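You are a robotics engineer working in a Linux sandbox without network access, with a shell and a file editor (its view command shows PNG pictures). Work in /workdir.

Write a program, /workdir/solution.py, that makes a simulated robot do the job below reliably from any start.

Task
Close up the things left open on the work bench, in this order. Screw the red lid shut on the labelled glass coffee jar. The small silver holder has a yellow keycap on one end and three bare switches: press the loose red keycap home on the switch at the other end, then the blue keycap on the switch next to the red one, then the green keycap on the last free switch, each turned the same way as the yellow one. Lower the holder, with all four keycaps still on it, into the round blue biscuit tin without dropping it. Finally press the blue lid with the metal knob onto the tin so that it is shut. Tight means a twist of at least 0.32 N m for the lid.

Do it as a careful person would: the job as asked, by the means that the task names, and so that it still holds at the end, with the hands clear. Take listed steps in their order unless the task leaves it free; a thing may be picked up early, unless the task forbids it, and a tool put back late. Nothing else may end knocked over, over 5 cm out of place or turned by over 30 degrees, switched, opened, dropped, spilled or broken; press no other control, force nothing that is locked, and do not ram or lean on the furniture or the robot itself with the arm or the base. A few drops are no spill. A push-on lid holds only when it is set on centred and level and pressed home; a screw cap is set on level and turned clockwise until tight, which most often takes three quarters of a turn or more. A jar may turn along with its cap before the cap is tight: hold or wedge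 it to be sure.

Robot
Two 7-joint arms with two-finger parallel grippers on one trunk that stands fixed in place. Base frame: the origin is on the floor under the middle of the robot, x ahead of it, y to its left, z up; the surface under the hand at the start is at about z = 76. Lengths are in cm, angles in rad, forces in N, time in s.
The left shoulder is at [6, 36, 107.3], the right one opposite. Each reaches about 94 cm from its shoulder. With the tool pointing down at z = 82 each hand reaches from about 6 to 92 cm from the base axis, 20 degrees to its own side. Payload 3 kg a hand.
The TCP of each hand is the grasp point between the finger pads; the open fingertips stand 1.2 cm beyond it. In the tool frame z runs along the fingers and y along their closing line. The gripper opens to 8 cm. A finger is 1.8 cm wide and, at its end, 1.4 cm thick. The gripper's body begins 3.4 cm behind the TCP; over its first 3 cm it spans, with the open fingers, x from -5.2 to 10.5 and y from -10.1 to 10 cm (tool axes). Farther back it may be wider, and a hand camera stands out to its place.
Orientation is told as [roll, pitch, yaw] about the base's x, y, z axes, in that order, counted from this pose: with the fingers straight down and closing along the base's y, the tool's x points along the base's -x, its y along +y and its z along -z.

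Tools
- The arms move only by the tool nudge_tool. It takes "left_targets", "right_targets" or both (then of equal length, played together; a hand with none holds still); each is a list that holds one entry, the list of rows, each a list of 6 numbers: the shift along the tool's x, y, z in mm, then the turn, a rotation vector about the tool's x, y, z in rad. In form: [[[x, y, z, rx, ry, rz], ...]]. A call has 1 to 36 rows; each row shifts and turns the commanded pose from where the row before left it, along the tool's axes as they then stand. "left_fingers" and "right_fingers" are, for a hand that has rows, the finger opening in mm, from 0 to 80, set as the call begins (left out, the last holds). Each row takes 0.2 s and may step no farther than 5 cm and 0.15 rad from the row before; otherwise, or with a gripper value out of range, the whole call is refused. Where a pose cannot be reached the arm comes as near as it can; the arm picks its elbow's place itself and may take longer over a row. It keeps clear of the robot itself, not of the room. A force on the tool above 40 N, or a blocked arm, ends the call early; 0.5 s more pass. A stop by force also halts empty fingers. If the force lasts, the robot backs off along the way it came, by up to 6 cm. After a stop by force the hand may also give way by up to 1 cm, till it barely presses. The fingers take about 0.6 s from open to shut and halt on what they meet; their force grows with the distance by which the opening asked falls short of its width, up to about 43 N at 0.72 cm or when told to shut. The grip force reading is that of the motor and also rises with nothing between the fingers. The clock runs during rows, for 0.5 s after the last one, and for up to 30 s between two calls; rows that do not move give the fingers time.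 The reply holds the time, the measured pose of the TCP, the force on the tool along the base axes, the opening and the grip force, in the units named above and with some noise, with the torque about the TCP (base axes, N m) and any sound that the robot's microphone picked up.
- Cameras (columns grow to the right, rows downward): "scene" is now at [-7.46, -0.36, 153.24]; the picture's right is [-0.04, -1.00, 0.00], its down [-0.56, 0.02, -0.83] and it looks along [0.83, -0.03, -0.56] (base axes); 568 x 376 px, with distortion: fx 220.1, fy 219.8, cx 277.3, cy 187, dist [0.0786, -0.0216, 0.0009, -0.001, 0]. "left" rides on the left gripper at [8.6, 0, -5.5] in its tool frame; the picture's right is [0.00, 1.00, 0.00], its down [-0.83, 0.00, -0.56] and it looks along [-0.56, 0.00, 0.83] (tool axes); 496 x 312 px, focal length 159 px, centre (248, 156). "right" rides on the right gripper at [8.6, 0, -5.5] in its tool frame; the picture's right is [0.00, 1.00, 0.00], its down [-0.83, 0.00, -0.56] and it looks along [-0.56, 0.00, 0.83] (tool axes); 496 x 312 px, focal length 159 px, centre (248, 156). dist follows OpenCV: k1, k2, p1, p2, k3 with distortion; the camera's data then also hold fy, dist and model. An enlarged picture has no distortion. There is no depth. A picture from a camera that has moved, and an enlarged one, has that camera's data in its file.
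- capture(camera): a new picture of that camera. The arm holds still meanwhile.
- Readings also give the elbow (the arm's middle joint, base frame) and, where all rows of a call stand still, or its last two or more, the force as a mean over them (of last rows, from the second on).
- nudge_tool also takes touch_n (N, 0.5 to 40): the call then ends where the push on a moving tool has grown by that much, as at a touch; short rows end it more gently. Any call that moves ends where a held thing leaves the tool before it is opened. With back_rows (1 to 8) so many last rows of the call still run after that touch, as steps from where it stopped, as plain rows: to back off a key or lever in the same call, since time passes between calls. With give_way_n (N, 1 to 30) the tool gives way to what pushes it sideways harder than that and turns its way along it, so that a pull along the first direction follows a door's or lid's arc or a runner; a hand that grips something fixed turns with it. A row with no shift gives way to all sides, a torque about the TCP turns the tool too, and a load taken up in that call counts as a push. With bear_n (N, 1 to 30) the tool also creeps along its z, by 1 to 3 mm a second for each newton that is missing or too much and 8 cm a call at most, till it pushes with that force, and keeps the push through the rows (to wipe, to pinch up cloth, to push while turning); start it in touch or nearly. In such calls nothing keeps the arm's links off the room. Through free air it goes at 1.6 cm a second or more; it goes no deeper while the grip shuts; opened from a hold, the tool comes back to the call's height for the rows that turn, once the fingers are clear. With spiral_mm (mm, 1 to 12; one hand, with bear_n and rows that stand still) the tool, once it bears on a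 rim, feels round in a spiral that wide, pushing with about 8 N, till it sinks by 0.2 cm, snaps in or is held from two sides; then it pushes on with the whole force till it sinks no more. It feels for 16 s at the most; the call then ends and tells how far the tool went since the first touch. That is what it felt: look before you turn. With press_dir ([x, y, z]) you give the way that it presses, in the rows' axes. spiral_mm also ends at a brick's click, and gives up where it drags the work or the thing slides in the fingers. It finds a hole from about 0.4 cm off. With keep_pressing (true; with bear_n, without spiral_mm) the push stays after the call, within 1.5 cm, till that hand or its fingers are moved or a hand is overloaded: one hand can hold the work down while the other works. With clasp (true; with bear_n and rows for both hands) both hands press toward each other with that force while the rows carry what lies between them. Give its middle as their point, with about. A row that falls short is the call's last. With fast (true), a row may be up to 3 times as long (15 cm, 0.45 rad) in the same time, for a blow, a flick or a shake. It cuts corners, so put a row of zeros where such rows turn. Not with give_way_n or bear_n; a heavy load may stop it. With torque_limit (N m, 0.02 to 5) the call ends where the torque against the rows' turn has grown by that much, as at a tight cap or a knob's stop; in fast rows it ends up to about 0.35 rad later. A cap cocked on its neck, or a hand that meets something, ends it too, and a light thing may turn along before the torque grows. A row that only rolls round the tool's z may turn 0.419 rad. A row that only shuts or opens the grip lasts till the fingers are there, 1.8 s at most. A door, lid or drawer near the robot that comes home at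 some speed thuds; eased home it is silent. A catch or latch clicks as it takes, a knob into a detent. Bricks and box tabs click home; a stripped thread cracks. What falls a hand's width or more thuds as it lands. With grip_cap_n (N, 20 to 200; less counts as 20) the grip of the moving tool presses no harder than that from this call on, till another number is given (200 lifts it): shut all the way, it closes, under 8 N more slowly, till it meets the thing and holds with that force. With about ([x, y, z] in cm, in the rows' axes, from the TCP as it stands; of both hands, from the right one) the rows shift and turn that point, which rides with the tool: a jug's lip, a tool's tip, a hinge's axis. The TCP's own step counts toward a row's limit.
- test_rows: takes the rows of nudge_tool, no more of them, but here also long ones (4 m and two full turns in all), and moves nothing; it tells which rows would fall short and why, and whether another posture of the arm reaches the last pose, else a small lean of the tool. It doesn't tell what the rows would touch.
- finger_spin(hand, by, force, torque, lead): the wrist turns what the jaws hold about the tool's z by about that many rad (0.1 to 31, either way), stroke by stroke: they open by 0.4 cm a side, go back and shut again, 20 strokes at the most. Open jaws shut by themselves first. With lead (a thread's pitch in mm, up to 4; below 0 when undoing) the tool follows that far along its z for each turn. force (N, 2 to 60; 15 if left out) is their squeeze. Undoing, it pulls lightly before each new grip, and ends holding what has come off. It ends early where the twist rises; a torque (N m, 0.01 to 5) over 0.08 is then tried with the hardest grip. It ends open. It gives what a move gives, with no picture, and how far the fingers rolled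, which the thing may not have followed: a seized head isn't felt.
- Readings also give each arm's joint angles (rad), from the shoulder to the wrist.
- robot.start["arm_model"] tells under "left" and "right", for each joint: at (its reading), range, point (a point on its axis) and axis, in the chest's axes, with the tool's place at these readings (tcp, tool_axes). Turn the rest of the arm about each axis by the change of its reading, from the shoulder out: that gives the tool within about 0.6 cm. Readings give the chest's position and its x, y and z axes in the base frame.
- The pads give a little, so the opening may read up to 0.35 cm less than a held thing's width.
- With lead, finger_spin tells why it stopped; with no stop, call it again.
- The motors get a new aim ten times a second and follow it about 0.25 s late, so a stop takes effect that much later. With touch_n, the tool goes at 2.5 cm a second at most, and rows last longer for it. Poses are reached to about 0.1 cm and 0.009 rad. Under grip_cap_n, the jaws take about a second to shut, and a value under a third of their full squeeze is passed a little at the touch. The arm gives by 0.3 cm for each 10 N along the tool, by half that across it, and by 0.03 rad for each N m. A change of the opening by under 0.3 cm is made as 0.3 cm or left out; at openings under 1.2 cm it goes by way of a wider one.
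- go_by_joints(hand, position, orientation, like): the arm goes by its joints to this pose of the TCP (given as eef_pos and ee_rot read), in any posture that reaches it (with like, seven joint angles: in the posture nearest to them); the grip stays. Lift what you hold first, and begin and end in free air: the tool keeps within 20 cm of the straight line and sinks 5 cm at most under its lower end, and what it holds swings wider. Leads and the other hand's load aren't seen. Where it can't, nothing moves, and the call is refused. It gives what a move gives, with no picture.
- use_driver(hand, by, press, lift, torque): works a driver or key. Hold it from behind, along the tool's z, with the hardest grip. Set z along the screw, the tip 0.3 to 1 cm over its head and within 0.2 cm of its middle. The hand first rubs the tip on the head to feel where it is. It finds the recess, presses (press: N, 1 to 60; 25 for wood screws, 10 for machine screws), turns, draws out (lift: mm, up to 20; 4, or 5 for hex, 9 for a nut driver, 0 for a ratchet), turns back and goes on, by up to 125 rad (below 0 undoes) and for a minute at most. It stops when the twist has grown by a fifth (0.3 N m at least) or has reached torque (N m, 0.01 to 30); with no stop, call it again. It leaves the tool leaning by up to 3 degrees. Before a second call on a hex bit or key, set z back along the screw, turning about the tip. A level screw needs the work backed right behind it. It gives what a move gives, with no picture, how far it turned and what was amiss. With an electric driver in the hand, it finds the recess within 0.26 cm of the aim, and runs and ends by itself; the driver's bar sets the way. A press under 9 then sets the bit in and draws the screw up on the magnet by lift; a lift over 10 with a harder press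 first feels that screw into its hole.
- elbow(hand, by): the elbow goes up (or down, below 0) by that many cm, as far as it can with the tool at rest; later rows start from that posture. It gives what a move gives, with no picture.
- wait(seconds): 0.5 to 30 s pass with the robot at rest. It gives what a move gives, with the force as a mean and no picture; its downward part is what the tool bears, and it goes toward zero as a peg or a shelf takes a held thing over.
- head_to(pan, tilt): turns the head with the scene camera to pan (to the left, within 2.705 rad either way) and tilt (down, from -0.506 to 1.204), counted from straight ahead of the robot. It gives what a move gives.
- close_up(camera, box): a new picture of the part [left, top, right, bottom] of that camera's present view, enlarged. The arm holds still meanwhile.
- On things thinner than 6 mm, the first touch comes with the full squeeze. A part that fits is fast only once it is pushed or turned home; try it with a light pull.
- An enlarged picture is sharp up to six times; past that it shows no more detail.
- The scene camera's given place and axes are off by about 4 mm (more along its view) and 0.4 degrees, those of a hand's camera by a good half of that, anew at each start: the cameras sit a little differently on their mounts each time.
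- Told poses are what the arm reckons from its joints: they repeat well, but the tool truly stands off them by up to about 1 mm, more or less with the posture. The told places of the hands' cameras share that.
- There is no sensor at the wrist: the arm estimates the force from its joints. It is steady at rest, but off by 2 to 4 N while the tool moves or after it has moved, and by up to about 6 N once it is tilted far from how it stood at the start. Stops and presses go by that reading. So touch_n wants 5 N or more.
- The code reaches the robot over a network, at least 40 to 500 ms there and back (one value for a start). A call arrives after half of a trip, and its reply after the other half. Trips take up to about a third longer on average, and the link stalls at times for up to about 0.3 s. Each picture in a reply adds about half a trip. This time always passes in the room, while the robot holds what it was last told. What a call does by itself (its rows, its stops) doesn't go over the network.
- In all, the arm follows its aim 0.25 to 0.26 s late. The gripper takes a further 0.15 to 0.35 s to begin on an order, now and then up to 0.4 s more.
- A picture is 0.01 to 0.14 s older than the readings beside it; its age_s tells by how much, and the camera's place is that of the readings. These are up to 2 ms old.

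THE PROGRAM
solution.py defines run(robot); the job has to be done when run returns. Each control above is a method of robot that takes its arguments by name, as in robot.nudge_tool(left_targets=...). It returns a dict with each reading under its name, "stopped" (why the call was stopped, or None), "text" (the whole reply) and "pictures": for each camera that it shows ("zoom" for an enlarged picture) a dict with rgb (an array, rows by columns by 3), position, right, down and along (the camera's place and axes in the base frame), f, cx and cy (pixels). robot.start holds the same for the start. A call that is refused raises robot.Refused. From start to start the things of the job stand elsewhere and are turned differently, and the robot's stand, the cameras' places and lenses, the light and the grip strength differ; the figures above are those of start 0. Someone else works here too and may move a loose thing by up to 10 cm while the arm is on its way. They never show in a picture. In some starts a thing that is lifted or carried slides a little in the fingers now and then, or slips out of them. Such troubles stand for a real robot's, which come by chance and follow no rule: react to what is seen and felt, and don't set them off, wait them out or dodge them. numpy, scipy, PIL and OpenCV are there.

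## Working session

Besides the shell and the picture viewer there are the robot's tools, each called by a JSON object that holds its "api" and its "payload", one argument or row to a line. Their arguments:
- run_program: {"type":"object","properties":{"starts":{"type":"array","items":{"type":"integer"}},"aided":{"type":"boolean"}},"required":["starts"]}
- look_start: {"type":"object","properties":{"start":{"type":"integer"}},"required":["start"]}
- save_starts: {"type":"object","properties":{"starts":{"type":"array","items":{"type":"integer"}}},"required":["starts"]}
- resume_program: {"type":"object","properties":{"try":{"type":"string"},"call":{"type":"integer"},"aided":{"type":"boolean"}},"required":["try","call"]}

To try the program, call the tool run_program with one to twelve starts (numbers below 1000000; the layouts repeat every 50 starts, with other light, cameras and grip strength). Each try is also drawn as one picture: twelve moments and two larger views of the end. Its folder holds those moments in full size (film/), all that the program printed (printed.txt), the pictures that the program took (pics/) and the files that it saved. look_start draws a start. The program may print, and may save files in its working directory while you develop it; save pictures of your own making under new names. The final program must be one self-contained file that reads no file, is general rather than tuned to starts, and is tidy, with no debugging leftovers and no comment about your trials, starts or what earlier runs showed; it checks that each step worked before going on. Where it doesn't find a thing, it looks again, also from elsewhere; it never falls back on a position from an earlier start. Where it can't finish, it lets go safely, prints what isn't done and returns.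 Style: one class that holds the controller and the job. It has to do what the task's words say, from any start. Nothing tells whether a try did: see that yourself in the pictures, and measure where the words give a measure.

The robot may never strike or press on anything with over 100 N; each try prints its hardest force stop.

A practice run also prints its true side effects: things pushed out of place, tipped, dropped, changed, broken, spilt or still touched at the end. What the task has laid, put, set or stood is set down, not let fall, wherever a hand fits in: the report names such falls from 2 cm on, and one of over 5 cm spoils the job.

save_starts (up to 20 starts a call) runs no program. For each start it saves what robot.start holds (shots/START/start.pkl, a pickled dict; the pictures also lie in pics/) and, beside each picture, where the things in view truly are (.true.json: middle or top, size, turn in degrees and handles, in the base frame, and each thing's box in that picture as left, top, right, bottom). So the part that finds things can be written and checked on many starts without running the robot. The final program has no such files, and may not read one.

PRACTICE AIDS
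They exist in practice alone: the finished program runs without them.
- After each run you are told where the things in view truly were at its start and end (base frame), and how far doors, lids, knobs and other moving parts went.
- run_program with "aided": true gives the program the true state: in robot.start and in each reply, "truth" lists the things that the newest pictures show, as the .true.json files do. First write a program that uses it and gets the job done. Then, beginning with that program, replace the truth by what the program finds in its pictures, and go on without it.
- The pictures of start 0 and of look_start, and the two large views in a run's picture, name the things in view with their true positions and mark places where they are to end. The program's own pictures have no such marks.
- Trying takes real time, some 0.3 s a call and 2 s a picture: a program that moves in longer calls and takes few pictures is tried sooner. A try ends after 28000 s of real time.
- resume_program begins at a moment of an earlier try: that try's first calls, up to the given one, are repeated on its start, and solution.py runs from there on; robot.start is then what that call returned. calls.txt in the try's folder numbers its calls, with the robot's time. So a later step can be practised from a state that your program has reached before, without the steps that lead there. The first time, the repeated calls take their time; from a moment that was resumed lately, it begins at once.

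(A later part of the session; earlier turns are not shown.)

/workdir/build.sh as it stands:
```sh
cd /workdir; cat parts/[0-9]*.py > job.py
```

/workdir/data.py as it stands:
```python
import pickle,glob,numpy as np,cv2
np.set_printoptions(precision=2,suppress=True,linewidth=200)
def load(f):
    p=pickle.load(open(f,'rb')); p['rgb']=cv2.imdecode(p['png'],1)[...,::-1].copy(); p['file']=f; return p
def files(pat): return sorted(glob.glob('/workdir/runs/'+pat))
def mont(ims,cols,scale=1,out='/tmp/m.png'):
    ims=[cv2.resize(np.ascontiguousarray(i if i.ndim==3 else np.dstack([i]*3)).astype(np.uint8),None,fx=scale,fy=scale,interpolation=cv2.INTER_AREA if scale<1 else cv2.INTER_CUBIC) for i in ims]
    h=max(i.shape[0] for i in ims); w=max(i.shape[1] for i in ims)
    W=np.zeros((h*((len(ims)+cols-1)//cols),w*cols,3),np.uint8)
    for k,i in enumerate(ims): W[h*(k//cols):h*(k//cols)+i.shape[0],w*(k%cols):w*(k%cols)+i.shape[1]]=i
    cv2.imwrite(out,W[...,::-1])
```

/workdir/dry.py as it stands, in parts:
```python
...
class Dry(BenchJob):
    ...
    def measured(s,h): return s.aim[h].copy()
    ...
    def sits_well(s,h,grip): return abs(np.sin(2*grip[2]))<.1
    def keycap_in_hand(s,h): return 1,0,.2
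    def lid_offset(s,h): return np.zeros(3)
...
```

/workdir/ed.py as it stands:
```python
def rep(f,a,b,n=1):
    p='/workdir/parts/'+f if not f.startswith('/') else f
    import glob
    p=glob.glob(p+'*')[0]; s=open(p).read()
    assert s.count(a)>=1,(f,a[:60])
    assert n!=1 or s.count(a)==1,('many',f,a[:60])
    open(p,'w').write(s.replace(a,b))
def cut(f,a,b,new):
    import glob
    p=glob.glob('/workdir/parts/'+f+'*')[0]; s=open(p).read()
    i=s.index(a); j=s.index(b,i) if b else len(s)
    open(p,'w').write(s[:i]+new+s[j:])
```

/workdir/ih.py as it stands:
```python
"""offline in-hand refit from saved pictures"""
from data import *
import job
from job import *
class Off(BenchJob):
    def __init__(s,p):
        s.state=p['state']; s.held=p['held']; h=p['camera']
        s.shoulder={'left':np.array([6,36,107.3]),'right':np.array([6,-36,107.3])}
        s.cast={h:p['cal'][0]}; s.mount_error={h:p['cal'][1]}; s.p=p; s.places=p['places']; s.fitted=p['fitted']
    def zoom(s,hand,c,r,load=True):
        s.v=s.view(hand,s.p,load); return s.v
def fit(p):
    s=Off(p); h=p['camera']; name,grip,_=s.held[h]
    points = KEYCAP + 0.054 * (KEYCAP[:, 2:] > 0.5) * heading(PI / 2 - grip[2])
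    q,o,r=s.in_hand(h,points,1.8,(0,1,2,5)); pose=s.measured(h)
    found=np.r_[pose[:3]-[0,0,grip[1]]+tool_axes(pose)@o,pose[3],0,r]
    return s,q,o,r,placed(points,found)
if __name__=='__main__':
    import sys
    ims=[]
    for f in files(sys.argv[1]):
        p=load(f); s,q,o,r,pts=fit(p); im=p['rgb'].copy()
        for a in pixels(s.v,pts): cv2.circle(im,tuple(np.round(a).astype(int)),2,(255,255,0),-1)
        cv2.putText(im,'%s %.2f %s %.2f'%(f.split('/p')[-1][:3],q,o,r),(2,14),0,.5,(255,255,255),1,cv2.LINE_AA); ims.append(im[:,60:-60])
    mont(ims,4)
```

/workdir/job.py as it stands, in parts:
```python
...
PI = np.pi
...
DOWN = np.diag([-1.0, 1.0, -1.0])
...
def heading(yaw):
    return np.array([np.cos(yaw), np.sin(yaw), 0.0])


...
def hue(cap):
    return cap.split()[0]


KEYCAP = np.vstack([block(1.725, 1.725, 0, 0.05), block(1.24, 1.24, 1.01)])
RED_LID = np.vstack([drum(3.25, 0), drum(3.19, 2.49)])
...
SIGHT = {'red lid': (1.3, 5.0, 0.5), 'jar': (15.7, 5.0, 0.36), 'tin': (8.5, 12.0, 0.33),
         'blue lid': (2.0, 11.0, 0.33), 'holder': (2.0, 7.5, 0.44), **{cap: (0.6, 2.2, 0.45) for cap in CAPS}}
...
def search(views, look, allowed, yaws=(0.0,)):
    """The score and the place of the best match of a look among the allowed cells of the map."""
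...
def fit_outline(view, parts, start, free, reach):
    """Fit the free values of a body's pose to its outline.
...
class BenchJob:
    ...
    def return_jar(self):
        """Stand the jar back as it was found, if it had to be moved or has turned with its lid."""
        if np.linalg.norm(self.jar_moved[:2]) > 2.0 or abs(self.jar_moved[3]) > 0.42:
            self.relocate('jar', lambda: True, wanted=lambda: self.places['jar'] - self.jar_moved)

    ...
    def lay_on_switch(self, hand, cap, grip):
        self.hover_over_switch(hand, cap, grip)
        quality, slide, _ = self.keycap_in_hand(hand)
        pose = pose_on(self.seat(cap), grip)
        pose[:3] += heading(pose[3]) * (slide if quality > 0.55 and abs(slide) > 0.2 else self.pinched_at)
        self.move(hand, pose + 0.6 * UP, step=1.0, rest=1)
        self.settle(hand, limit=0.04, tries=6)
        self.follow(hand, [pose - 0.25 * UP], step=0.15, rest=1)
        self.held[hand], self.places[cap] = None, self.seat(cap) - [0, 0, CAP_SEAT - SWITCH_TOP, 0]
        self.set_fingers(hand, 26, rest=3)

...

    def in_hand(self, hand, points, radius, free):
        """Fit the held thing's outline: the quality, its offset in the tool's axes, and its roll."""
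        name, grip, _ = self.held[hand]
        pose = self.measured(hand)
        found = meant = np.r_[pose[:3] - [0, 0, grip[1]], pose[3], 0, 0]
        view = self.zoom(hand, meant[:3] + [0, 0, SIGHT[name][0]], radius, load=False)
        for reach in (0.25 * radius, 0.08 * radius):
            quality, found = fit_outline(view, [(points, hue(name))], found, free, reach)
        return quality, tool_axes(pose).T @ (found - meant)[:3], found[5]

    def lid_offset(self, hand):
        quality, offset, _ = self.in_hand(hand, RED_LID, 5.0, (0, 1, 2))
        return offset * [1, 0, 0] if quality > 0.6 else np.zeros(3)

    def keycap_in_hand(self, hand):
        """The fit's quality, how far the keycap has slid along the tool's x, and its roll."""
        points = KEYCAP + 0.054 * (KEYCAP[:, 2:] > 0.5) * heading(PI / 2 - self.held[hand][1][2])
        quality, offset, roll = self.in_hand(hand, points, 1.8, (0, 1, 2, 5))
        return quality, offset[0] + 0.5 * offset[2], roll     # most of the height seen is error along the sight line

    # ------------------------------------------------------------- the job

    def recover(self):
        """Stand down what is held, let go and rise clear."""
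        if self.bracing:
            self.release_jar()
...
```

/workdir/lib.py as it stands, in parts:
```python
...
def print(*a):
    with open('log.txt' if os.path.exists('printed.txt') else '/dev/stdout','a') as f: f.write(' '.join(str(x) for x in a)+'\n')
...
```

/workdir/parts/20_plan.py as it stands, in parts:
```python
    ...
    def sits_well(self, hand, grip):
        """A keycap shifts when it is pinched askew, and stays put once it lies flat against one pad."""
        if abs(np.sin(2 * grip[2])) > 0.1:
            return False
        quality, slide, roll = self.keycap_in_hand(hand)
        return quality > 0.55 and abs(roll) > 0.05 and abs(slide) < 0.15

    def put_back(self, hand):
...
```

```bash
cd /workdir && python - <<'EOF'
from ed import *
cut('60',"    def in_hand(",None,'''    def in_hand(self, hand, points, radius, free):
        """Fit the held thing's outline: the quality, its offset in the tool's axes, and its roll."""
        name, grip, _ = self.held[hand]
        pose, found = self.measured(hand), np.zeros(6)
        meant, level = pose[:3] - [0, 0, grip[1]], Rotation.from_euler('z', pose[3]).as_matrix()
        view = self.zoom(hand, meant + [0, 0, SIGHT[name][0]], radius, load=False)
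        view.update(eye=(view['eye'] - meant) @ level, axes=level.T @ view['axes'])
        for values, reach in ((free, 0.25), ((*free, 1), 0.08)):     # the fingers nearly fix its y
            quality, found = fit_outline(view, [(points, hue(name))], found, values, reach * radius)
        return quality, DOWN @ found[:3], found[5]

    def lid_offset(self, hand):
        quality, offset, _ = self.in_hand(hand, RED_LID, 5.0, (0, 2))
        return offset * [1, 0, 0] if quality > 0.6 else np.zeros(3)

    def keycap_in_hand(self, hand):
        """How far the held keycap has slid along the tool's x, and its roll."""
        points = KEYCAP + 0.054 * (KEYCAP[:, 2:] > 0.5) * heading(PI / 2 - self.held[hand][1][2])
        quality, offset, roll = self.in_hand(hand, points, 1.8, (0, 2, 5))
        if quality < 0.55:
            return 0.0, 0.0
        slide = offset[0] + 0.5 * offset[2] - self.pinched_at
        return slide - np.clip(0.6 * slide, -0.2, 0.2), roll    # one picture tells the distance only roughly

''')
rep('20','''        quality, slide, roll = self.keycap_in_hand(hand)
        return quality > 0.55 and abs(roll) > 0.05 and abs(slide) < 0.15
''','''        slide, roll = self.keycap_in_hand(hand)
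        return abs(roll) > 0.05 and abs(slide) < 0.1
''')
rep('40','''        quality, slide, _ = self.keycap_in_hand(hand)
''','''        slide, _ = self.keycap_in_hand(hand)
''')
rep('40',"(slide if quality > 0.55 and abs(slide) > 0.2 else self.pinched_at)","(self.pinched_at + slide)")
rep('30',"abs(self.jar_moved[3]) > 0.42","abs(self.jar_moved[3]) > 0.3")
rep('/workdir/dry.py',"return 1,0,.2","return 0,.2")
EOF
sh build.sh; cat > ih5.py <<'EOF'
from ih import *
import re
o=[]
for f in files('05[45]*/p*_z_heldredlid.pkl'):
    p=load(f); s=Off(p); h=p['camera']; q,off,_=s.in_hand(h,RED_LID,5.,(0,2)); n=f.split('/p')[-1][:3]
    L=open(f.rsplit('/',1)[0]+'/log.txt').read(); m=re.search(r'%d close_up.*\n.*INHAND red lid (.*)'%int(n),L)
    print('%.2f'%q,off,'old',m[1][:32],m[1].split('array')[1][:24])
EOF
python ih5.py; grep -n "jar" runs/055_start207/log.txt | grep -E "twist|run_lid" | cut -c1-150 | head
```

```text
0.94 [-0.06 -0.03  0.03] old q 0.94 [-0.06 -0.03  0.03] roll  ([-0.03, -0.07,  0.69]),
0.89 [-0.08  0.04 -0.05] old q 0.89 [-0.08  0.04 -0.05] roll  ([-0.06,  0.02,  0.63]),
1.00 [ 0.08  0.06 -0.09] old q 1.00 [ 0.08  0.07 -0.09] roll  ([0.07, 0.03, 0.73]), 0)
1.00 [ 0.01  0.08 -0.04] old q 0.98 [ 0.01  0.08 -0.04] roll  ([-0.03,  0.03,  0.68]),
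0.87 [ 0.01  0.01 -0.03] old q 0.87 [ 0.01  0.01 -0.03] roll  ([-0.06,  0.03,  0.68]),
1.00 [ 0.15 -0.13 -0.04] old q 1.00 [ 0.15 -0.14 -0.04] roll  ([ 0.18, -0.09,  0.72]),
1.00 [-0.08 -0.05  0.18] old q 1.00 [-0.08 -0.04  0.18] roll  ([-0.01, -0.06,  0.7 ]),
1.00 [ 0.13 -0.12 -0.1 ] old q 1.00 [ 0.13 -0.12 -0.1 ] roll  ([ 0.05, -0.07,  0.64]),
0.91 [ 0.16 -0.1  -0.05] old q 0.94 [ 0.16 -0.1  -0.05] roll  ([ 0.1 , -0.08,  0.75]),
1.00 [ 0.13 -0.01 -0.06] old q 1.00 [ 0.13 -0.01 -0.06] roll  ([ 0.08, -0.03,  0.63]),
0.98 [-0.1  -0.01  0.04] old q 0.98 [-0.1  -0.01  0.04] roll  ([-0.02,  0.01,  0.69]),
1.00 [ 0.11 -0.12 -0.17] old q 1.00 [ 0.11 -0.12 -0.17] roll  ([ 0.09, -0.1 ,  0.67]),
1.00 [ 0.   -0.05  0.08] old q 0.98 [ 0.   -0.05  0.08] roll  ([ 0.08, -0.07,  0.78]),
1.00 [-0.12 -0.08  0.11] old q 1.00 [-0.12 -0.08  0.11] roll  ([-0.08, -0.09,  0.74]),
1.00 [-0.21  0.08 -0.05] old q 0.98 [-0.21  0.08 -0.04] roll  ([-0.13,  0.08,  0.69]),
1.00 [ 0.15 -0.1   0.04] old q 1.00 [ 0.14 -0.1   0.04] roll  ([ 0.17, -0.09,  0.74]),
0.89 [ 0.14 -0.06 -0.08] old q 0.91 [ 0.14 -0.06 -0.08] roll  ([0.11, 0.01, 0.78]), 0)
1.00 [ 0.13 -0.09 -0.05] old q 0.96 [ 0.14 -0.09 -0.05] roll  ([ 0.12, -0.12,  0.69]),
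0.91 [-0.03  0.01  0.  ] old q 0.91 [-0.04  0.01  0.  ] roll  ([-0.1 ,  0.01,  0.74]),
1.00 [-0.05 -0.13  0.05] old q 1.00 [-0.05 -0.12  0.05] roll  ([ 0.01, -0.07,  0.72]),
0.98 [ 0.06 -0.1   0.02] old q 0.98 [ 0.06 -0.1   0.02] roll  ([ 0.02, -0.11,  0.71]),
0.90 [-0.18  0.01  0.05] old q 0.90 [-0.18  0.    0.05] roll  ([-0.15, -0.01,  0.65]),
103: 73 170.8 l run_lid_down<close_jar<_run_code [47.57 34.83 92.36  1.67 -0.    0.  ] F [-2.5, -0.2, 11.7] Tz 0.06 g 6.48 21.5 ([47.5, 34.7, 91.7], 0
104: 74 177.9 l run_lid_down<close_jar<_run_code [47.68 34.99 92.13 -2.77  0.    0.01] F [-1.9, 3.9, 15.2] Tz 0.13 g 6.48 20.9 ([47.8, 35.0, 91.4], 0)
105: 75 179.1 l run_lid_down<close_jar<_run_code [47.63 34.95 92.15 -2.77  0.01  0.01] F [1.4, 1.8, 3.2] Tz 0.07 g 6.48 21.5 ([47.7, 35.0, 91.4], 0) 
107: 77 182.2 l let_go<run_lid_down<close_jar [47.52 34.92 96.13 -2.77 -0.    0.  ] F [-0.2, -0.2, 0.4] Tz -0.05 g 7.99 0.0  
124: 92 221.2 l twist_tight<tighten_lid<close_jar [47.78 35.12 92.04  0.65  0.    0.  ] F [-4.1, 0.8, 2.9] Tz -0.17 g 6.45 20.8  ['stopped in row 15 (
125: 93 223.1 l twist_tight<tighten_lid<close_jar [47.77 35.11 92.03  0.54 -0.    0.  ] F [-0.1, 0.1, 1.7] Tz -0.03 g 6.45 20.9  ['stopped in row 5 (l
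```

{"api": "run_program", "payload": {
  "starts": [212,213,214,215,216,217,218,219,220,221,222,204],
  "aided": true
}}

```text
start 212: the program ran to its end; ended at 594 s after 292 calls; force stops 0; side effects: none; picture: runs/056_start212/film.png
truly, at the start (base frame, cm): coffee jar middle [57.5, 27.9, 84.1], turned 160.0 degrees; keycap holder middle [66.8, 3.3, 77.0], turned -5.0 degrees; biscuit tin middle [65.0, -27.0, 80.2], turned -90.0 degrees; test button middle [70.0, 26.2, 78.1], slid to -0.0 (shut 0.0, open 0.2); cell tester middle [70.0, 24.0, 77.8], turned -90.0 degrees; red keycap middle [64.0, 10.0, 76.5], turned 0.0 degrees; yellow keycap middle [70.7, 3.0, 78.5], turned -5.0 degrees; microfibre cloth middle [90.9, 27.4, 127.0], its own corners [[77.4, 44.3, 122.8], [77.9, 12.1, 122.3], [106.2, 11.1, 127.4], [106.4, 43.5, 127.3]], 94% lying open; blue keycap middle [56.0, 10.0, 76.5], turned 0.0 degrees; charger switch middle [72.0, 36.6, 78.9], turned to 10.0 degrees (shut 10.0, open -10.0); rechargeable cell middle [86.6, 21.0, 76.9], turned 7.0 degrees; rechargeable cell middle [86.2, 23.9, 76.9], turned 7.0 degrees; rechargeable cell middle [85.9, 26.8, 76.9], turned 7.0 degrees; cell tray middle [86.0, 25.5, 76.5], turned -83.0 degrees; rechargeable cell middle [85.5, 29.7, 76.9], turned 7.0 degrees; lid middle [44.0, 14.0, 77.3], turned -90.0 degrees
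truly, at the end (base frame, cm): coffee jar middle [57.8, 28.1, 84.1], turned 159.0 degrees; keycap holder middle [68.6, -25.4, 77.4], turned 105.0 degrees; biscuit tin middle [64.7, -27.1, 80.2], turned -90.0 degrees; cross screwdriver middle [40.0, -65.0, 77.5], turned -90.0 degrees; game controller middle [50.9, -62.0, 78.2], turned -90.0 degrees; lid middle [57.8, 28.1, 91.3], turned 88.0 degrees; sticky notes middle [63.5, 62.0, 76.5], turned -85.0 degrees
truly, parts that move: test button slides from 0 (shut) to 2 (open) mm: -0 at the start, -0 to -0 on the way, -0 at the end; charger switch turns from 10 (shut) to -10 (open) degrees: 10 at the start, 10 to 10 on the way, 10 at the end; spare blue thumb stick turns from 0 (shut) to 22 (open) degrees: 0 at the start, 0 to 0 on the way, 0 at the end; spare orange thumb stick turns from 0 (shut) to 22 (open) degrees: 0 at the start, 0 to 0 on the way, 0 at the end; spare direction pad slides from 0 (shut) to 2 (open) mm: -0 at the start, -0 to -0 on the way, -0 at the end; tester bay spring slides from 0 (shut) to 3 (open) mm: -0 at the start, -0 to -0 on the way, -0 at the end; spare back bumper slides from 0 (shut) to 1 (open) mm: -0 at the start, -0 to -0 on the way, -0 at the end; spare brake trigger slides from 0 (shut) to 4 (open) mm: -0 at the start, -0 to -0 on the way, -0 at the end

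start 213: the program ran to its end; ended at 588 s after 296 calls; force stops 0; side effects: none; picture: runs/056_start213/film.png
truly, at the start (base frame, cm): coffee jar middle [46.0, 35.8, 84.1], turned -40.0 degrees; keycap holder middle [69.6, 11.9, 77.0], turned -139.0 degrees; biscuit tin middle [70.0, -17.0, 80.2], turned -90.0 degrees; blue keycap middle [61.0, 20.0, 76.5], turned 0.0 degrees; test button middle [75.0, 36.2, 78.1], slid to -0.0 (shut 0.0, open 0.2); lid middle [49.0, 24.0, 77.3], turned -90.0 degrees; red keycap middle [69.0, 20.0, 76.5], turned 0.0 degrees; cell tester middle [75.0, 34.0, 77.8], turned -90.0 degrees; yellow keycap middle [66.7, 9.3, 78.5], turned -139.0 degrees; lid middle [50.5, -6.0, 77.7], turned -90.0 degrees; charger switch middle [77.0, 46.6, 78.9], turned to 10.0 degrees (shut 10.0, open -10.0); spare direction pad middle [58.1, -47.1, 80.3], slid to -0.0 (shut 0.0, open 0.2); spare blue thumb stick middle [57.2, -48.9, 81.1], turned to 0.0 degrees (shut 0.0, open 22.0); spare back bumper middle [60.5, -48.0, 79.8], slid to -0.0 (shut 0.0, open 0.1); green keycap middle [69.0, 0.0, 76.5], turned 0.0 degrees; cell charger middle [82.0, 50.0, 78.1], turned -90.0 degrees
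truly, at the end (base frame, cm): coffee jar middle [46.1, 35.3, 84.1], turned -41.0 degrees; keycap holder middle [72.5, -13.9, 77.4], turned -45.0 degrees; biscuit tin middle [69.9, -17.2, 80.2], turned -90.0 degrees; lid middle [46.1, 35.3, 91.3], turned 33.0 degrees; cross screwdriver middle [45.0, -55.0, 77.5], turned -90.0 degrees; spare orange thumb stick middle [57.2, -54.6, 81.1], turned to 0.0 degrees (shut 0.0, open 22.0); game controller middle [55.9, -52.0, 78.2], turned -90.0 degrees
truly, parts that move: test button slides from 0 (shut) to 2 (open) mm: -0 at the start, -0 to -0 on the way, -0 at the end; charger switch turns from 10 (shut) to -10 (open) degrees: 10 at the start, 10 to 10 on the way, 10 at the end; spare direction pad slides from 0 (shut) to 2 (open) mm: -0 at the start, -0 to -0 on the way, -0 at the end; spare blue thumb stick turns from 0 (shut) to 22 (open) degrees: 0 at the start, 0 to 0 on the way, 0 at the end; spare back bumper slides from 0 (shut) to 1 (open) mm: -0 at the start, -0 to -0 on the way, -0 at the end; spare orange thumb stick turns from 0 (shut) to 22 (open) degrees: 0 at the start, 0 to 0 on the way, 0 at the end; spare next bumper slides from 0 (shut) to 1 (open) mm: -0 at the start, -0 to -0 on the way, -0 at the end; kitchen scale tare button slides from 0 (shut) to 2 (open) mm: -0 at the start, -0 to -0 on the way, -0 at the end

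start 214: the program ran to its end; ended at 567 s after 278 calls; force stops 0; side effects: none; picture: runs/056_start214/film.png
truly, at the start (base frame, cm): coffee jar middle [78.8, 21.4, 84.1], turned 106.0 degrees; keycap holder middle [71.7, 7.4, 77.0], turned -153.0 degrees; biscuit tin middle [70.0, -17.0, 80.2], turned -90.0 degrees; lid middle [50.5, -6.0, 77.7], turned -90.0 degrees; lid middle [49.0, 24.0, 77.3], turned -90.0 degrees; green keycap middle [69.0, 0.0, 76.5], turned 0.0 degrees; yellow keycap middle [68.2, 5.6, 78.5], turned -153.0 degrees; blue keycap middle [61.0, 20.0, 76.5], turned 0.0 degrees; spare direction pad middle [58.1, -47.1, 80.3], slid to -0.0 (shut 0.0, open 0.2); spare blue thumb stick middle [57.2, -48.9, 81.1], turned to 0.0 degrees (shut 0.0, open 22.0); spare back bumper middle [60.5, -48.0, 79.8], slid to -0.0 (shut 0.0, open 0.1); red keycap middle [69.0, 20.0, 76.5], turned 0.0 degrees; cell tester middle [75.0, 34.0, 77.8], turned -90.0 degrees
truly, at the end (base frame, cm): coffee jar middle [78.9, 21.2, 84.1], turned 107.0 degrees; keycap holder middle [72.4, -13.7, 77.4], turned -46.0 degrees; biscuit tin middle [69.7, -17.3, 80.2], turned -90.0 degrees; cross screwdriver middle [45.0, -55.0, 77.5], turned -90.0 degrees; spare orange thumb stick middle [57.2, -54.6, 81.1], turned to 0.0 degrees (shut 0.0, open 22.0); game controller middle [55.9, -52.0, 78.2], turned -90.0 degrees
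truly, parts that move: spare direction pad slides from 0 (shut) to 2 (open) mm: -0 at the start, -0 to -0 on the way, -0 at the end; spare blue thumb stick turns from 0 (shut) to 22 (open) degrees: 0 at the start, 0 to 0 on the way, 0 at the end; spare back bumper slides from 0 (shut) to 1 (open) mm: -0 at the start, -0 to -0 on the way, -0 at the end; spare orange thumb stick turns from 0 (shut) to 22 (open) degrees: 0 at the start, 0 to 0 on the way, 0 at the end; charger switch turns from 10 (shut) to -10 (open) degrees: 10 at the start, 10 to 10 on the way, 10 at the end; test button slides from 0 (shut) to 2 (open) mm: -0 at the start, -0 to -0 on the way, -0 at the end; kitchen scale tare button slides from 0 (shut) to 2 (open) mm: -0 at the start, -0 to -0 on the way, -0 at the end; spare next bumper slides from 0 (shut) to 1 (open) mm: -0 at the start, -0 to -0 on the way, -0 at the end

start 215: the program ran to its end; ended at 758 s after 422 calls; force stops 3, the hardest at 40 N; side effects: none; picture: runs/056_start215/film.png
truly, at the start (base frame, cm): coffee jar middle [58.5, 22.2, 84.1], turned 102.0 degrees; keycap holder middle [72.9, 2.5, 77.0], turned -7.0 degrees; biscuit tin middle [70.0, -22.0, 80.2], turned -90.0 degrees; spare direction pad middle [58.1, -52.1, 80.3], slid to -0.0 (shut 0.0, open 0.2); spare blue thumb stick middle [57.2, -54.0, 81.1], turned to 0.0 degrees (shut 0.0, open 22.0); test button middle [75.0, 31.2, 78.1], slid to -0.0 (shut 0.0, open 0.2); spare back bumper middle [60.5, -53.0, 79.8], slid to -0.0 (shut 0.0, open 0.1); lid middle [50.5, -11.0, 77.7], turned -90.0 degrees; cell tester middle [75.0, 29.0, 77.8], turned -90.0 degrees; charger switch middle [77.0, 41.6, 78.9], turned to 10.0 degrees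 (shut 10.0, open -10.0); lid middle [49.0, 19.0, 77.3], turned -90.0 degrees; microfibre cloth middle [95.9, 32.4, 127.0], its own corners [[82.4, 49.3, 122.8], [82.9, 17.1, 122.3], [111.2, 16.1, 127.4], [111.4, 48.5, 127.3]], 94% lying open; blue keycap middle [61.0, 15.0, 76.5], turned 0.0 degrees; red keycap middle [69.0, 15.0, 76.5], turned 0.0 degrees; game controller middle [55.9, -57.0, 78.2], turned -90.0 degrees; spare orange thumb stick middle [57.2, -59.7, 81.1], turned to 0.0 degrees (shut 0.0, open 22.0)
truly, at the end (base frame, cm): coffee jar middle [58.5, 22.1, 84.1], turned 102.0 degrees; keycap holder middle [73.1, -19.6, 77.4], turned 121.0 degrees; biscuit tin middle [69.5, -22.4, 80.2], turned -90.0 degrees; cross screwdriver middle [45.0, -60.0, 77.5], turned -90.0 degrees; game controller middle [55.9, -57.0, 78.2], turned -90.0 degrees
truly, parts that move: spare direction pad slides from 0 (shut) to 2 (open) mm: -0 at the start, -0 to -0 on the way, -0 at the end; spare blue thumb stick turns from 0 (shut) to 22 (open) degrees: 0 at the start, 0 to 0 on the way, 0 at the end; test button slides from 0 (shut) to 2 (open) mm: -0 at the start, -0 to -0 on the way, -0 at the end; spare back bumper slides from 0 (shut) to 1 (open) mm: -0 at the start, -0 to -0 on the way, -0 at the end; charger switch turns from 10 (shut) to -10 (open) degrees: 10 at the start, 10 to 10 on the way, 10 at the end; spare orange thumb stick turns from 0 (shut) to 22 (open) degrees: 0 at the start, 0 to 0 on the way, 0 at the end; spare next bumper slides from 0 (shut) to 1 (open) mm: -0 at the start, -0 to -0 on the way, -0 at the end; tester bay spring slides from 0 (shut) to 3 (open) mm: -0 at the start, -0 to -0 on the way, -0 at the end

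start 216: the program ran to its end; ended at 682 s after 347 calls; force stops 0; side effects: none; picture: runs/056_start216/film.png
truly, at the start (base frame, cm): coffee jar middle [50.7, 41.5, 84.1], turned -30.0 degrees; keycap holder middle [69.5, 8.3, 77.0], turned -98.0 degrees; biscuit tin middle [65.0, -27.0, 80.2], turned -90.0 degrees; lid middle [44.0, 14.0, 77.3], turned -90.0 degrees; lid middle [45.5, -16.0, 77.7], turned -90.0 degrees; blue keycap middle [56.0, 10.0, 76.5], turned 0.0 degrees; test button middle [70.0, 26.2, 78.1], slid to -0.0 (shut 0.0, open 0.2); red keycap middle [64.0, 10.0, 76.5], turned 0.0 degrees; cell tester middle [70.0, 24.0, 77.8], turned -90.0 degrees; green keycap middle [64.0, -10.0, 76.5], turned 0.0 degrees; charger switch middle [72.0, 36.6, 78.9], turned to 10.0 degrees (shut 10.0, open -10.0); spare direction pad middle [53.1, -57.1, 80.3], slid to -0.0 (shut 0.0, open 0.2); yellow keycap middle [69.0, 4.4, 78.5], turned -98.0 degrees; spare blue thumb stick middle [52.2, -58.9, 81.1], turned to 0.0 degrees (shut 0.0, open 22.0); spare back bumper middle [55.5, -58.0, 79.8], slid to -0.0 (shut 0.0, open 0.1); game controller middle [50.9, -62.0, 78.2], turned -90.0 degrees
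truly, at the end (base frame, cm): coffee jar middle [50.6, 41.3, 84.1], turned -31.0 degrees; keycap holder middle [68.9, -25.4, 77.4], turned 105.0 degrees; biscuit tin middle [64.8, -27.2, 80.2], turned -90.0 degrees; lid middle [50.6, 41.3, 91.3], turned 104.0 degrees; cross screwdriver middle [40.0, -65.0, 77.5], turned -90.0 degrees; spare blue thumb stick middle [52.2, -58.9, 81.1], turned to 0.0 degrees (shut 0.0, open 22.0); spare orange thumb stick middle [52.2, -64.6, 81.1], turned to 0.0 degrees (shut 0.0, open 22.0); spare direction pad middle [53.1, -57.1, 80.3], slid to -0.0 (shut 0.0, open 0.2); game controller middle [50.9, -62.0, 78.2], turned -90.0 degrees; sticky notes middle [63.5, 62.0, 76.5], turned -85.0 degrees
truly, parts that move: test button slides from 0 (shut) to 2 (open) mm: -0 at the start, -0 to -0 on the way, -0 at the end; charger switch turns from 10 (shut) to -10 (open) degrees: 10 at the start, 10 to 10 on the way, 10 at the end; spare direction pad slides from 0 (shut) to 2 (open) mm: -0 at the start, -0 to -0 on the way, -0 at the end; spare blue thumb stick turns from 0 (shut) to 22 (open) degrees: 0 at the start, 0 to 0 on the way, 0 at the end; spare back bumper slides from 0 (shut) to 1 (open) mm: -0 at the start, -0 to -0 on the way, -0 at the end; spare orange thumb stick turns from 0 (shut) to 22 (open) degrees: 0 at the start, 0 to 0 on the way, 0 at the end; tester bay spring slides from 0 (shut) to 3 (open) mm: -0 at the start, -0 to -0 on the way, -0 at the end; kitchen scale tare button slides from 0 (shut) to 2 (open) mm: -0 at the start, -0 to -0 on the way, -0 at the end
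trouble: the left hand did not get where it was sent

start 217: the program ran to its end; ended at 615 s after 312 calls; force stops 1, the hardest at 40 N; side effects: none; picture: runs/056_start217/film.png
truly, at the start (base frame, cm): coffee jar middle [68.7, 37.6, 84.1], turned 10.0 degrees; keycap holder middle [76.1, 1.4, 77.0], turned -113.0 degrees; biscuit tin middle [75.0, -27.0, 80.2], turned -90.0 degrees; lid middle [54.0, 14.0, 77.3], turned -90.0 degrees; blue keycap middle [66.0, 10.0, 76.5], turned 0.0 degrees; lid middle [55.5, -16.0, 77.7], turned -90.0 degrees; spare direction pad middle [63.1, -57.1, 80.3], slid to -0.0 (shut 0.0, open 0.2); spare blue thumb stick middle [62.2, -58.9, 81.1], turned to 0.0 degrees (shut 0.0, open 22.0); red keycap middle [74.0, 10.0, 76.5], turned 0.0 degrees; test button middle [80.0, 26.2, 78.1], slid to -0.0 (shut 0.0, open 0.2); cell tester middle [80.0, 24.0, 77.8], turned -90.0 degrees; yellow keycap middle [74.6, -2.2, 78.5], turned -113.0 degrees; game controller middle [60.9, -62.0, 78.2], turned -90.0 degrees; spare orange thumb stick middle [62.2, -64.6, 81.1], turned to 0.0 degrees (shut 0.0, open 22.0); green keycap middle [74.0, -10.0, 76.5], turned 0.0 degrees; cross screwdriver middle [50.0, -65.0, 77.5], turned -90.0 degrees
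truly, at the end (base frame, cm): coffee jar middle [68.7, 37.7, 84.1], turned 9.0 degrees; keycap holder middle [78.7, -25.2, 77.4], turned 105.0 degrees; biscuit tin middle [74.6, -27.1, 80.2], turned -90.0 degrees; cross screwdriver middle [50.0, -65.0, 77.5], turned -90.0 degrees; spare blue thumb stick middle [62.2, -58.9, 81.1], turned to 0.0 degrees (shut 0.0, open 22.0); spare orange thumb stick middle [62.2, -64.6, 81.1], turned to 0.0 degrees (shut 0.0, open 22.0); game controller middle [60.9, -62.0, 78.2], turned -90.0 degrees; lid middle [68.7, 37.7, 91.3], turned 98.0 degrees
truly, parts that move: spare direction pad slides from 0 (shut) to 2 (open) mm: -0 at the start, -0 to -0 on the way, -0 at the end; spare blue thumb stick turns from 0 (shut) to 22 (open) degrees: 0 at the start, 0 to 0 on the way, 0 at the end; test button slides from 0 (shut) to 2 (open) mm: -0 at the start, -0 to -0 on the way, -0 at the end; spare orange thumb stick turns from 0 (shut) to 22 (open) degrees: 0 at the start, 0 to 0 on the way, 0 at the end; charger switch turns from 10 (shut) to -10 (open) degrees: 10 at the start, 10 to 10 on the way, 10 at the end; tester bay spring slides from 0 (shut) to 3 (open) mm: -0 at the start, -0 to -0 on the way, -0 at the end; charger bay two spring slides from 0 (shut) to 3 (open) mm: -0 at the start, -0 to -0 on the way, -0 at the end; charger bay one spring slides from 0 (shut) to 3 (open) mm: -0 at the start, -0 to -0 on the way, -0 at the end

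start 218: the program ran to its end; ended at 686 s after 333 calls; force stops 0; side effects: none; picture: runs/056_start218/film.png
truly, at the start (base frame, cm): coffee jar middle [40.3, 29.4, 84.1], turned 66.0 degrees; keycap holder middle [68.8, -2.7, 77.0], turned -86.0 degrees; biscuit tin middle [65.0, -22.0, 80.2], turned -90.0 degrees; lid middle [44.0, 19.0, 77.3], turned -90.0 degrees; blue keycap middle [56.0, 15.0, 76.5], turned 0.0 degrees; red keycap middle [64.0, 15.0, 76.5], turned 0.0 degrees; test button middle [70.0, 31.2, 78.1], slid to -0.0 (shut 0.0, open 0.2); cell tester middle [70.0, 29.0, 77.8], turned -90.0 degrees; spare direction pad middle [53.1, -52.1, 80.3], slid to -0.0 (shut 0.0, open 0.2); spare blue thumb stick middle [52.2, -53.9, 81.1], turned to 0.0 degrees (shut 0.0, open 22.0); lid middle [45.5, -11.0, 77.7], turned -90.0 degrees; spare back bumper middle [55.5, -53.0, 79.8], slid to -0.0 (shut 0.0, open 0.1); yellow keycap middle [69.0, -6.6, 78.5], turned -86.0 degrees
truly, at the end (base frame, cm): coffee jar middle [40.6, 29.7, 84.1], turned 52.0 degrees; keycap holder middle [68.0, -19.5, 77.4], turned -60.0 degrees; biscuit tin middle [64.6, -22.3, 80.2], turned -90.0 degrees; lid middle [40.6, 29.7, 91.3], turned 13.0 degrees; cross screwdriver middle [40.0, -60.0, 77.5], turned -90.0 degrees; spare blue thumb stick middle [52.2, -53.9, 81.1], turned to 0.0 degrees (shut 0.0, open 22.0); spare orange thumb stick middle [52.2, -59.6, 81.1], turned to 0.0 degrees (shut 0.0, open 22.0); spare direction pad middle [53.1, -52.1, 80.3], slid to -0.0 (shut 0.0, open 0.2); game controller middle [50.9, -57.0, 78.2], turned -90.0 degrees; kitchen scale tare button middle [63.4, -57.5, 77.9], slid to -0.0 (shut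 0.0, open 0.2)
truly, parts that move: test button slides from 0 (shut) to 2 (open) mm: -0 at the start, -0 to -0 on the way, -0 at the end; spare direction pad slides from 0 (shut) to 2 (open) mm: -0 at the start, -0 to -0 on the way, -0 at the end; spare blue thumb stick turns from 0 (shut) to 22 (open) degrees: 0 at the start, 0 to 0 on the way, 0 at the end; spare back bumper slides from 0 (shut) to 1 (open) mm: -0 at the start, -0 to -0 on the way, -0 at the end; spare orange thumb stick turns from 0 (shut) to 22 (open) degrees: 0 at the start, 0 to 0 on the way, 0 at the end; spare next bumper slides from 0 (shut) to 1 (open) mm: -0 at the start, -0 to -0 on the way, -0 at the end; kitchen scale tare button slides from 0 (shut) to 2 (open) mm: -0 at the start, -0 to -0 on the way, -0 at the end; charger switch turns from 10 (shut) to -10 (open) degrees: 10 at the start, 10 to 10 on the way, 10 at the end
trouble: no way to move the green keycap to a better place

start 219: the program ran to its end; ended at 694 s after 361 calls; force stops 0; side effects: none; picture: runs/056_start219/film.png
truly, at the start (base frame, cm): coffee jar middle [58.5, 30.6, 84.1], turned -165.0 degrees; keycap holder middle [68.8, 7.3, 77.0], turned 15.0 degrees; biscuit tin middle [70.0, -22.0, 80.2], turned -90.0 degrees; lid middle [50.5, -11.0, 77.7], turned -90.0 degrees; lid middle [49.0, 19.0, 77.3], turned -90.0 degrees; spare direction pad middle [58.1, -52.1, 80.3], slid to -0.0 (shut 0.0, open 0.2); blue keycap middle [61.0, 15.0, 76.5], turned 0.0 degrees; spare blue thumb stick middle [57.2, -54.0, 81.1], turned to 0.0 degrees (shut 0.0, open 22.0); microfibre cloth middle [95.9, 32.4, 127.0], its own corners [[82.4, 49.3, 122.8], [82.9, 17.1, 122.3], [111.2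, 16.1, 127.4], [111.4, 48.5, 127.3]], 94% lying open; red keycap middle [69.0, 15.0, 76.5], turned 0.0 degrees; cell tester middle [75.0, 29.0, 77.8], turned -90.0 degrees
truly, at the end (base frame, cm): coffee jar middle [58.4, 30.3, 84.1], turned -165.0 degrees; keycap holder middle [73.6, -20.4, 77.4], turned 105.0 degrees; biscuit tin middle [69.6, -22.2, 80.2], turned -90.0 degrees; cross screwdriver middle [45.0, -60.0, 77.5], turned -90.0 degrees; spare blue thumb stick middle [57.2, -54.0, 81.1], turned to 0.0 degrees (shut 0.0, open 22.0); spare orange thumb stick middle [57.2, -59.7, 81.1], turned to 0.0 degrees (shut 0.0, open 22.0); game controller middle [55.9, -57.0, 78.2], turned -90.0 degrees; lid middle [58.4, 30.3, 91.3], turned 92.0 degrees
truly, parts that move: spare direction pad slides from 0 (shut) to 2 (open) mm: -0 at the start, -0 to -0 on the way, -0 at the end; spare blue thumb stick turns from 0 (shut) to 22 (open) degrees: 0 at the start, 0 to 0 on the way, 0 at the end; spare orange thumb stick turns from 0 (shut) to 22 (open) degrees: 0 at the start, 0 to 0 on the way, 0 at the end; charger switch turns from 10 (shut) to -10 (open) degrees: 10 at the start, 10 to 10 on the way, 10 at the end; test button slides from 0 (shut) to 2 (open) mm: -0 at the start, -0 to -0 on the way, -0 at the end; spare back bumper slides from 0 (shut) to 1 (open) mm: -0 at the start, -0 to -0 on the way, -0 at the end; tester bay spring slides from 0 (shut) to 3 (open) mm: -0 at the start, -0 to -0 on the way, -0 at the end; left dock contact slides from 0 (shut) to 2 (open) mm: -0 at the start, -0 to -0 on the way, -0 at the end

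start 220: the program ran to its end; ended at 624 s after 285 calls; force stops 0; side effects: none; picture: runs/056_start220/film.png
truly, at the start (base frame, cm): coffee jar middle [55.9, 42.8, 84.1], turned 139.0 degrees; keycap holder middle [65.4, 12.0, 77.0], turned 14.0 degrees; biscuit tin middle [70.0, -17.0, 80.2], turned -90.0 degrees; lid middle [50.5, -6.0, 77.7], turned -90.0 degrees; green keycap middle [69.0, 0.0, 76.5], turned 0.0 degrees; lid middle [49.0, 24.0, 77.3], turned -90.0 degrees; yellow keycap middle [69.2, 12.9, 78.5], turned 14.0 degrees; blue keycap middle [61.0, 20.0, 76.5], turned 0.0 degrees; red keycap middle [69.0, 20.0, 76.5], turned 0.0 degrees; spare direction pad middle [58.1, -47.1, 80.3], slid to -0.0 (shut 0.0, open 0.2); spare blue thumb stick middle [57.2, -49.0, 81.1], turned to 0.0 degrees (shut 0.0, open 22.0); test button middle [75.0, 36.2, 78.1], slid to -0.0 (shut 0.0, open 0.2)
truly, at the end (base frame, cm): coffee jar middle [56.1, 42.6, 84.1], turned 137.0 degrees; keycap holder middle [72.4, -13.9, 77.4], turned 135.0 degrees; biscuit tin middle [69.7, -17.4, 80.2], turned -90.0 degrees; lid middle [56.1, 42.6, 91.4], turned 104.0 degrees; cross screwdriver middle [45.0, -55.0, 77.5], turned -90.0 degrees; spare orange thumb stick middle [57.2, -54.7, 81.1], turned to 0.0 degrees (shut 0.0, open 22.0); spare blue thumb stick middle [57.2, -49.0, 81.1], turned to 0.0 degrees (shut 0.0, open 22.0); game controller middle [55.9, -52.0, 78.2], turned -90.0 degrees; spare direction pad middle [58.1, -47.1, 80.3], slid to -0.0 (shut 0.0, open 0.2)
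truly, parts that move: spare direction pad slides from 0 (shut) to 2 (open) mm: -0 at the start, -0 to -0 on the way, -0 at the end; spare blue thumb stick turns from 0 (shut) to 22 (open) degrees: 0 at the start, 0 to 0 on the way, 0 at the end; test button slides from 0 (shut) to 2 (open) mm: -0 at the start, -0 to -0 on the way, -0 at the end; spare orange thumb stick turns from 0 (shut) to 22 (open) degrees: 0 at the start, 0 to 0 on the way, 0 at the end; spare back bumper slides from 0 (shut) to 1 (open) mm: -0 at the start, -0 to -0 on the way, -0 at the end; charger switch turns from 10 (shut) to -10 (open) degrees: 10 at the start, 10 to 10 on the way, 10 at the end; kitchen scale tare button slides from 0 (shut) to 2 (open) mm: -0 at the start, -0 to -0 on the way, -0 at the end; tester bay spring slides from 0 (shut) to 3 (open) mm: -0 at the start, -0 to -0 on the way, -0 at the end

start 221: the program ran to its end; ended at 648 s after 308 calls; force stops 0; side effects: none; picture: runs/056_start221/film.png
truly, at the start (base frame, cm): coffee jar middle [48.7, 29.1, 84.1], turned -47.0 degrees; keycap holder middle [79.4, -1.2, 77.0], turned 57.0 degrees; biscuit tin middle [75.0, -27.0, 80.2], turned -90.0 degrees; lid middle [54.0, 14.0, 77.3], turned -90.0 degrees; blue keycap middle [66.0, 10.0, 76.5], turned 0.0 degrees; spare direction pad middle [63.1, -57.1, 80.3], slid to -0.0 (shut 0.0, open 0.2); spare blue thumb stick middle [62.2, -59.0, 81.1], turned to 0.0 degrees (shut 0.0, open 22.0); red keycap middle [74.0, 10.0, 76.5], turned 0.0 degrees; lid middle [55.5, -16.0, 77.7], turned -90.0 degrees; cell tester middle [80.0, 24.0, 77.8], turned -90.0 degrees; spare orange thumb stick middle [62.2, -64.7, 81.1], turned to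 0.0 degrees (shut 0.0, open 22.0); game controller middle [60.9, -62.0, 78.2], turned -90.0 degrees; charger switch middle [82.0, 36.6, 78.9], turned to 10.0 degrees (shut 10.0, open -10.0)
truly, at the end (base frame, cm): coffee jar middle [49.0, 29.2, 84.1], turned -63.0 degrees; keycap holder middle [78.7, -25.6, 77.4], turned 104.0 degrees; biscuit tin middle [74.5, -27.2, 80.2], turned -90.0 degrees; lid middle [49.0, 29.2, 91.3], turned 28.0 degrees; cross screwdriver middle [50.0, -65.0, 77.5], turned -90.0 degrees; game controller middle [60.9, -62.0, 78.2], turned -90.0 degrees
truly, parts that move: spare direction pad slides from 0 (shut) to 2 (open) mm: -0 at the start, -0 to -0 on the way, -0 at the end; spare blue thumb stick turns from 0 (shut) to 22 (open) degrees: 0 at the start, 0 to 0 on the way, 0 at the end; spare orange thumb stick turns from 0 (shut) to 22 (open) degrees: 0 at the start, 0 to 0 on the way, 0 at the end; charger switch turns from 10 (shut) to -10 (open) degrees: 10 at the start, 10 to 10 on the way, 10 at the end; test button slides from 0 (shut) to 2 (open) mm: -0 at the start, -0 to -0 on the way, -0 at the end; tester bay spring slides from 0 (shut) to 3 (open) mm: -0 at the start, -0 to -0 on the way, -0 at the end; left dock contact slides from 0 (shut) to 2 (open) mm: -0 at the start, -0 to -0 on the way, -0 at the end; right dock contact slides from 0 (shut) to 2 (open) mm: -0 at the start, -0 to -0 on the way, -0 at the end

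start 222: the program ran to its end; ended at 673 s after 348 calls; force stops 0; side effects: none; picture: runs/056_start222/film.png
truly, at the start (base frame, cm): coffee jar middle [50.2, 37.9, 84.1], turned 21.0 degrees; keycap holder middle [71.4, 7.4, 77.0], turned 6.0 degrees; biscuit tin middle [70.0, -17.0, 80.2], turned -90.0 degrees; lid middle [49.0, 24.0, 77.3], turned -90.0 degrees; blue keycap middle [61.0, 20.0, 76.5], turned 0.0 degrees; lid middle [50.5, -6.0, 77.7], turned -90.0 degrees; spare direction pad middle [58.1, -47.1, 80.3], slid to -0.0 (shut 0.0, open 0.2); spare back bumper middle [60.5, -48.0, 79.8], slid to -0.0 (shut 0.0, open 0.1); spare blue thumb stick middle [57.2, -48.9, 81.1], turned to 0.0 degrees (shut 0.0, open 22.0); spare brake trigger middle [61.0, -47.6, 78.8], slid to -0.0 (shut 0.0, open 0.4); red keycap middle [69.0, 20.0, 76.5], turned 0.0 degrees; green keycap middle [69.0, 0.0, 76.5], turned 0.0 degrees; controller dock middle [89.0, -26.0, 78.1], turned -90.0 degrees; test button middle [75.0, 36.2, 78.1], slid to -0.0 (shut 0.0, open 0.2); cell tester middle [75.0, 34.0, 77.8], turned -90.0 degrees; kitchen scale middle [77.0, -47.0, 76.9], turned -90.0 degrees
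truly, at the end (base frame, cm): coffee jar middle [48.7, 38.0, 84.1], turned 7.0 degrees; keycap holder middle [72.4, -13.7, 77.4], turned 135.0 degrees; biscuit tin middle [69.7, -17.4, 80.2], turned -90.0 degrees; lid middle [48.7, 38.0, 91.3], turned 42.0 degrees; cross screwdriver middle [45.0, -55.0, 77.5], turned -90.0 degrees; game controller middle [55.9, -52.0, 78.2], turned -90.0 degrees
truly, parts that move: spare direction pad slides from 0 (shut) to 2 (open) mm: -0 at the start, -0 to -0 on the way, -0 at the end; spare back bumper slides from 0 (shut) to 1 (open) mm: -0 at the start, -0 to -0 on the way, -0 at the end; spare blue thumb stick turns from 0 (shut) to 22 (open) degrees: 0 at the start, 0 to 0 on the way, 0 at the end; spare brake trigger slides from 0 (shut) to 4 (open) mm: -0 at the start, -0 to -0 on the way, -0 at the end; test button slides from 0 (shut) to 2 (open) mm: -0 at the start, -0 to -0 on the way, -0 at the end; spare orange thumb stick turns from 0 (shut) to 22 (open) degrees: 0 at the start, 0 to 0 on the way, 0 at the end; spare controller two button slides from 0 (shut) to 2 (open) mm: -0 at the start, -0 to -0 on the way, -0 at the end; spare next bumper slides from 0 (shut) to 1 (open) mm: -0 at the start, -0 to -0 on the way, -0 at the end

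start 204: the program ran to its end; ended at 694 s after 313 calls; force stops 0; side effects: none; picture: runs/056_start204/film.png
truly, at the start (base frame, cm): coffee jar middle [53.6, 48.9, 84.1], turned 24.0 degrees; keycap holder middle [71.9, 6.4, 77.0], turned -166.0 degrees; biscuit tin middle [70.0, -17.0, 80.2], turned -90.0 degrees; lid middle [50.5, -6.0, 77.7], turned -90.0 degrees; yellow keycap middle [68.1, 5.4, 78.5], turned -166.0 degrees; green keycap middle [69.0, 0.0, 76.5], turned 0.0 degrees; microfibre cloth middle [95.9, 37.4, 127.0], its own corners [[82.4, 54.3, 122.8], [82.9, 22.1, 122.3], [111.2, 21.1, 127.4], [111.4, 53.5, 127.3]], 94% lying open; lid middle [49.0, 24.0, 77.3], turned -90.0 degrees; blue keycap middle [61.0, 20.0, 76.5], turned 0.0 degrees; red keycap middle [69.0, 20.0, 76.5], turned 0.0 degrees; cell tester middle [75.0, 34.0, 77.8], turned -90.0 degrees; charger switch middle [77.0, 46.6, 78.9], turned to 10.0 degrees (shut 10.0, open -10.0); power bank box middle [92.8, 9.4, 136.5], turned -69.0 degrees
truly, at the end (base frame, cm): coffee jar middle [53.5, 48.7, 84.1], turned 25.0 degrees; keycap holder middle [72.3, -13.8, 77.4], turned -46.0 degrees; biscuit tin middle [69.8, -17.3, 80.2], turned -90.0 degrees; lid middle [53.5, 48.7, 91.3], turned 110.0 degrees; cross screwdriver middle [45.0, -55.0, 77.5], turned -90.0 degrees; spare orange thumb stick middle [57.2, -54.7, 81.1], turned to 0.0 degrees (shut 0.0, open 22.0); spare blue thumb stick middle [57.2, -49.0, 81.1], turned to 0.0 degrees (shut 0.0, open 22.0); game controller middle [55.9, -52.0, 78.2], turned -90.0 degrees; spare direction pad middle [58.1, -47.1, 80.3], slid to -0.0 (shut 0.0, open 0.2)
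truly, parts that move: charger switch turns from 10 (shut) to -10 (open) degrees: 10 at the start, 10 to 10 on the way, 10 at the end; spare orange thumb stick turns from 0 (shut) to 22 (open) degrees: 0 at the start, 0 to 0 on the way, 0 at the end; spare blue thumb stick turns from 0 (shut) to 22 (open) degrees: 0 at the start, 0 to 0 on the way, 0 at the end; spare direction pad slides from 0 (shut) to 2 (open) mm: -0 at the start, -0 to -0 on the way, -0 at the end; test button slides from 0 (shut) to 2 (open) mm: -0 at the start, -0 to -0 on the way, -0 at the end; kitchen scale tare button slides from 0 (shut) to 2 (open) mm: -0 at the start, -0 to -0 on the way, -0 at the end; spare back bumper slides from 0 (shut) to 1 (open) mm: -0 at the start, -0 to -0 on the way, -0 at the end; spare next bumper slides from 0 (shut) to 1 (open) mm: -0 at the start, -0 to -0 on the way, -0 at the end
```

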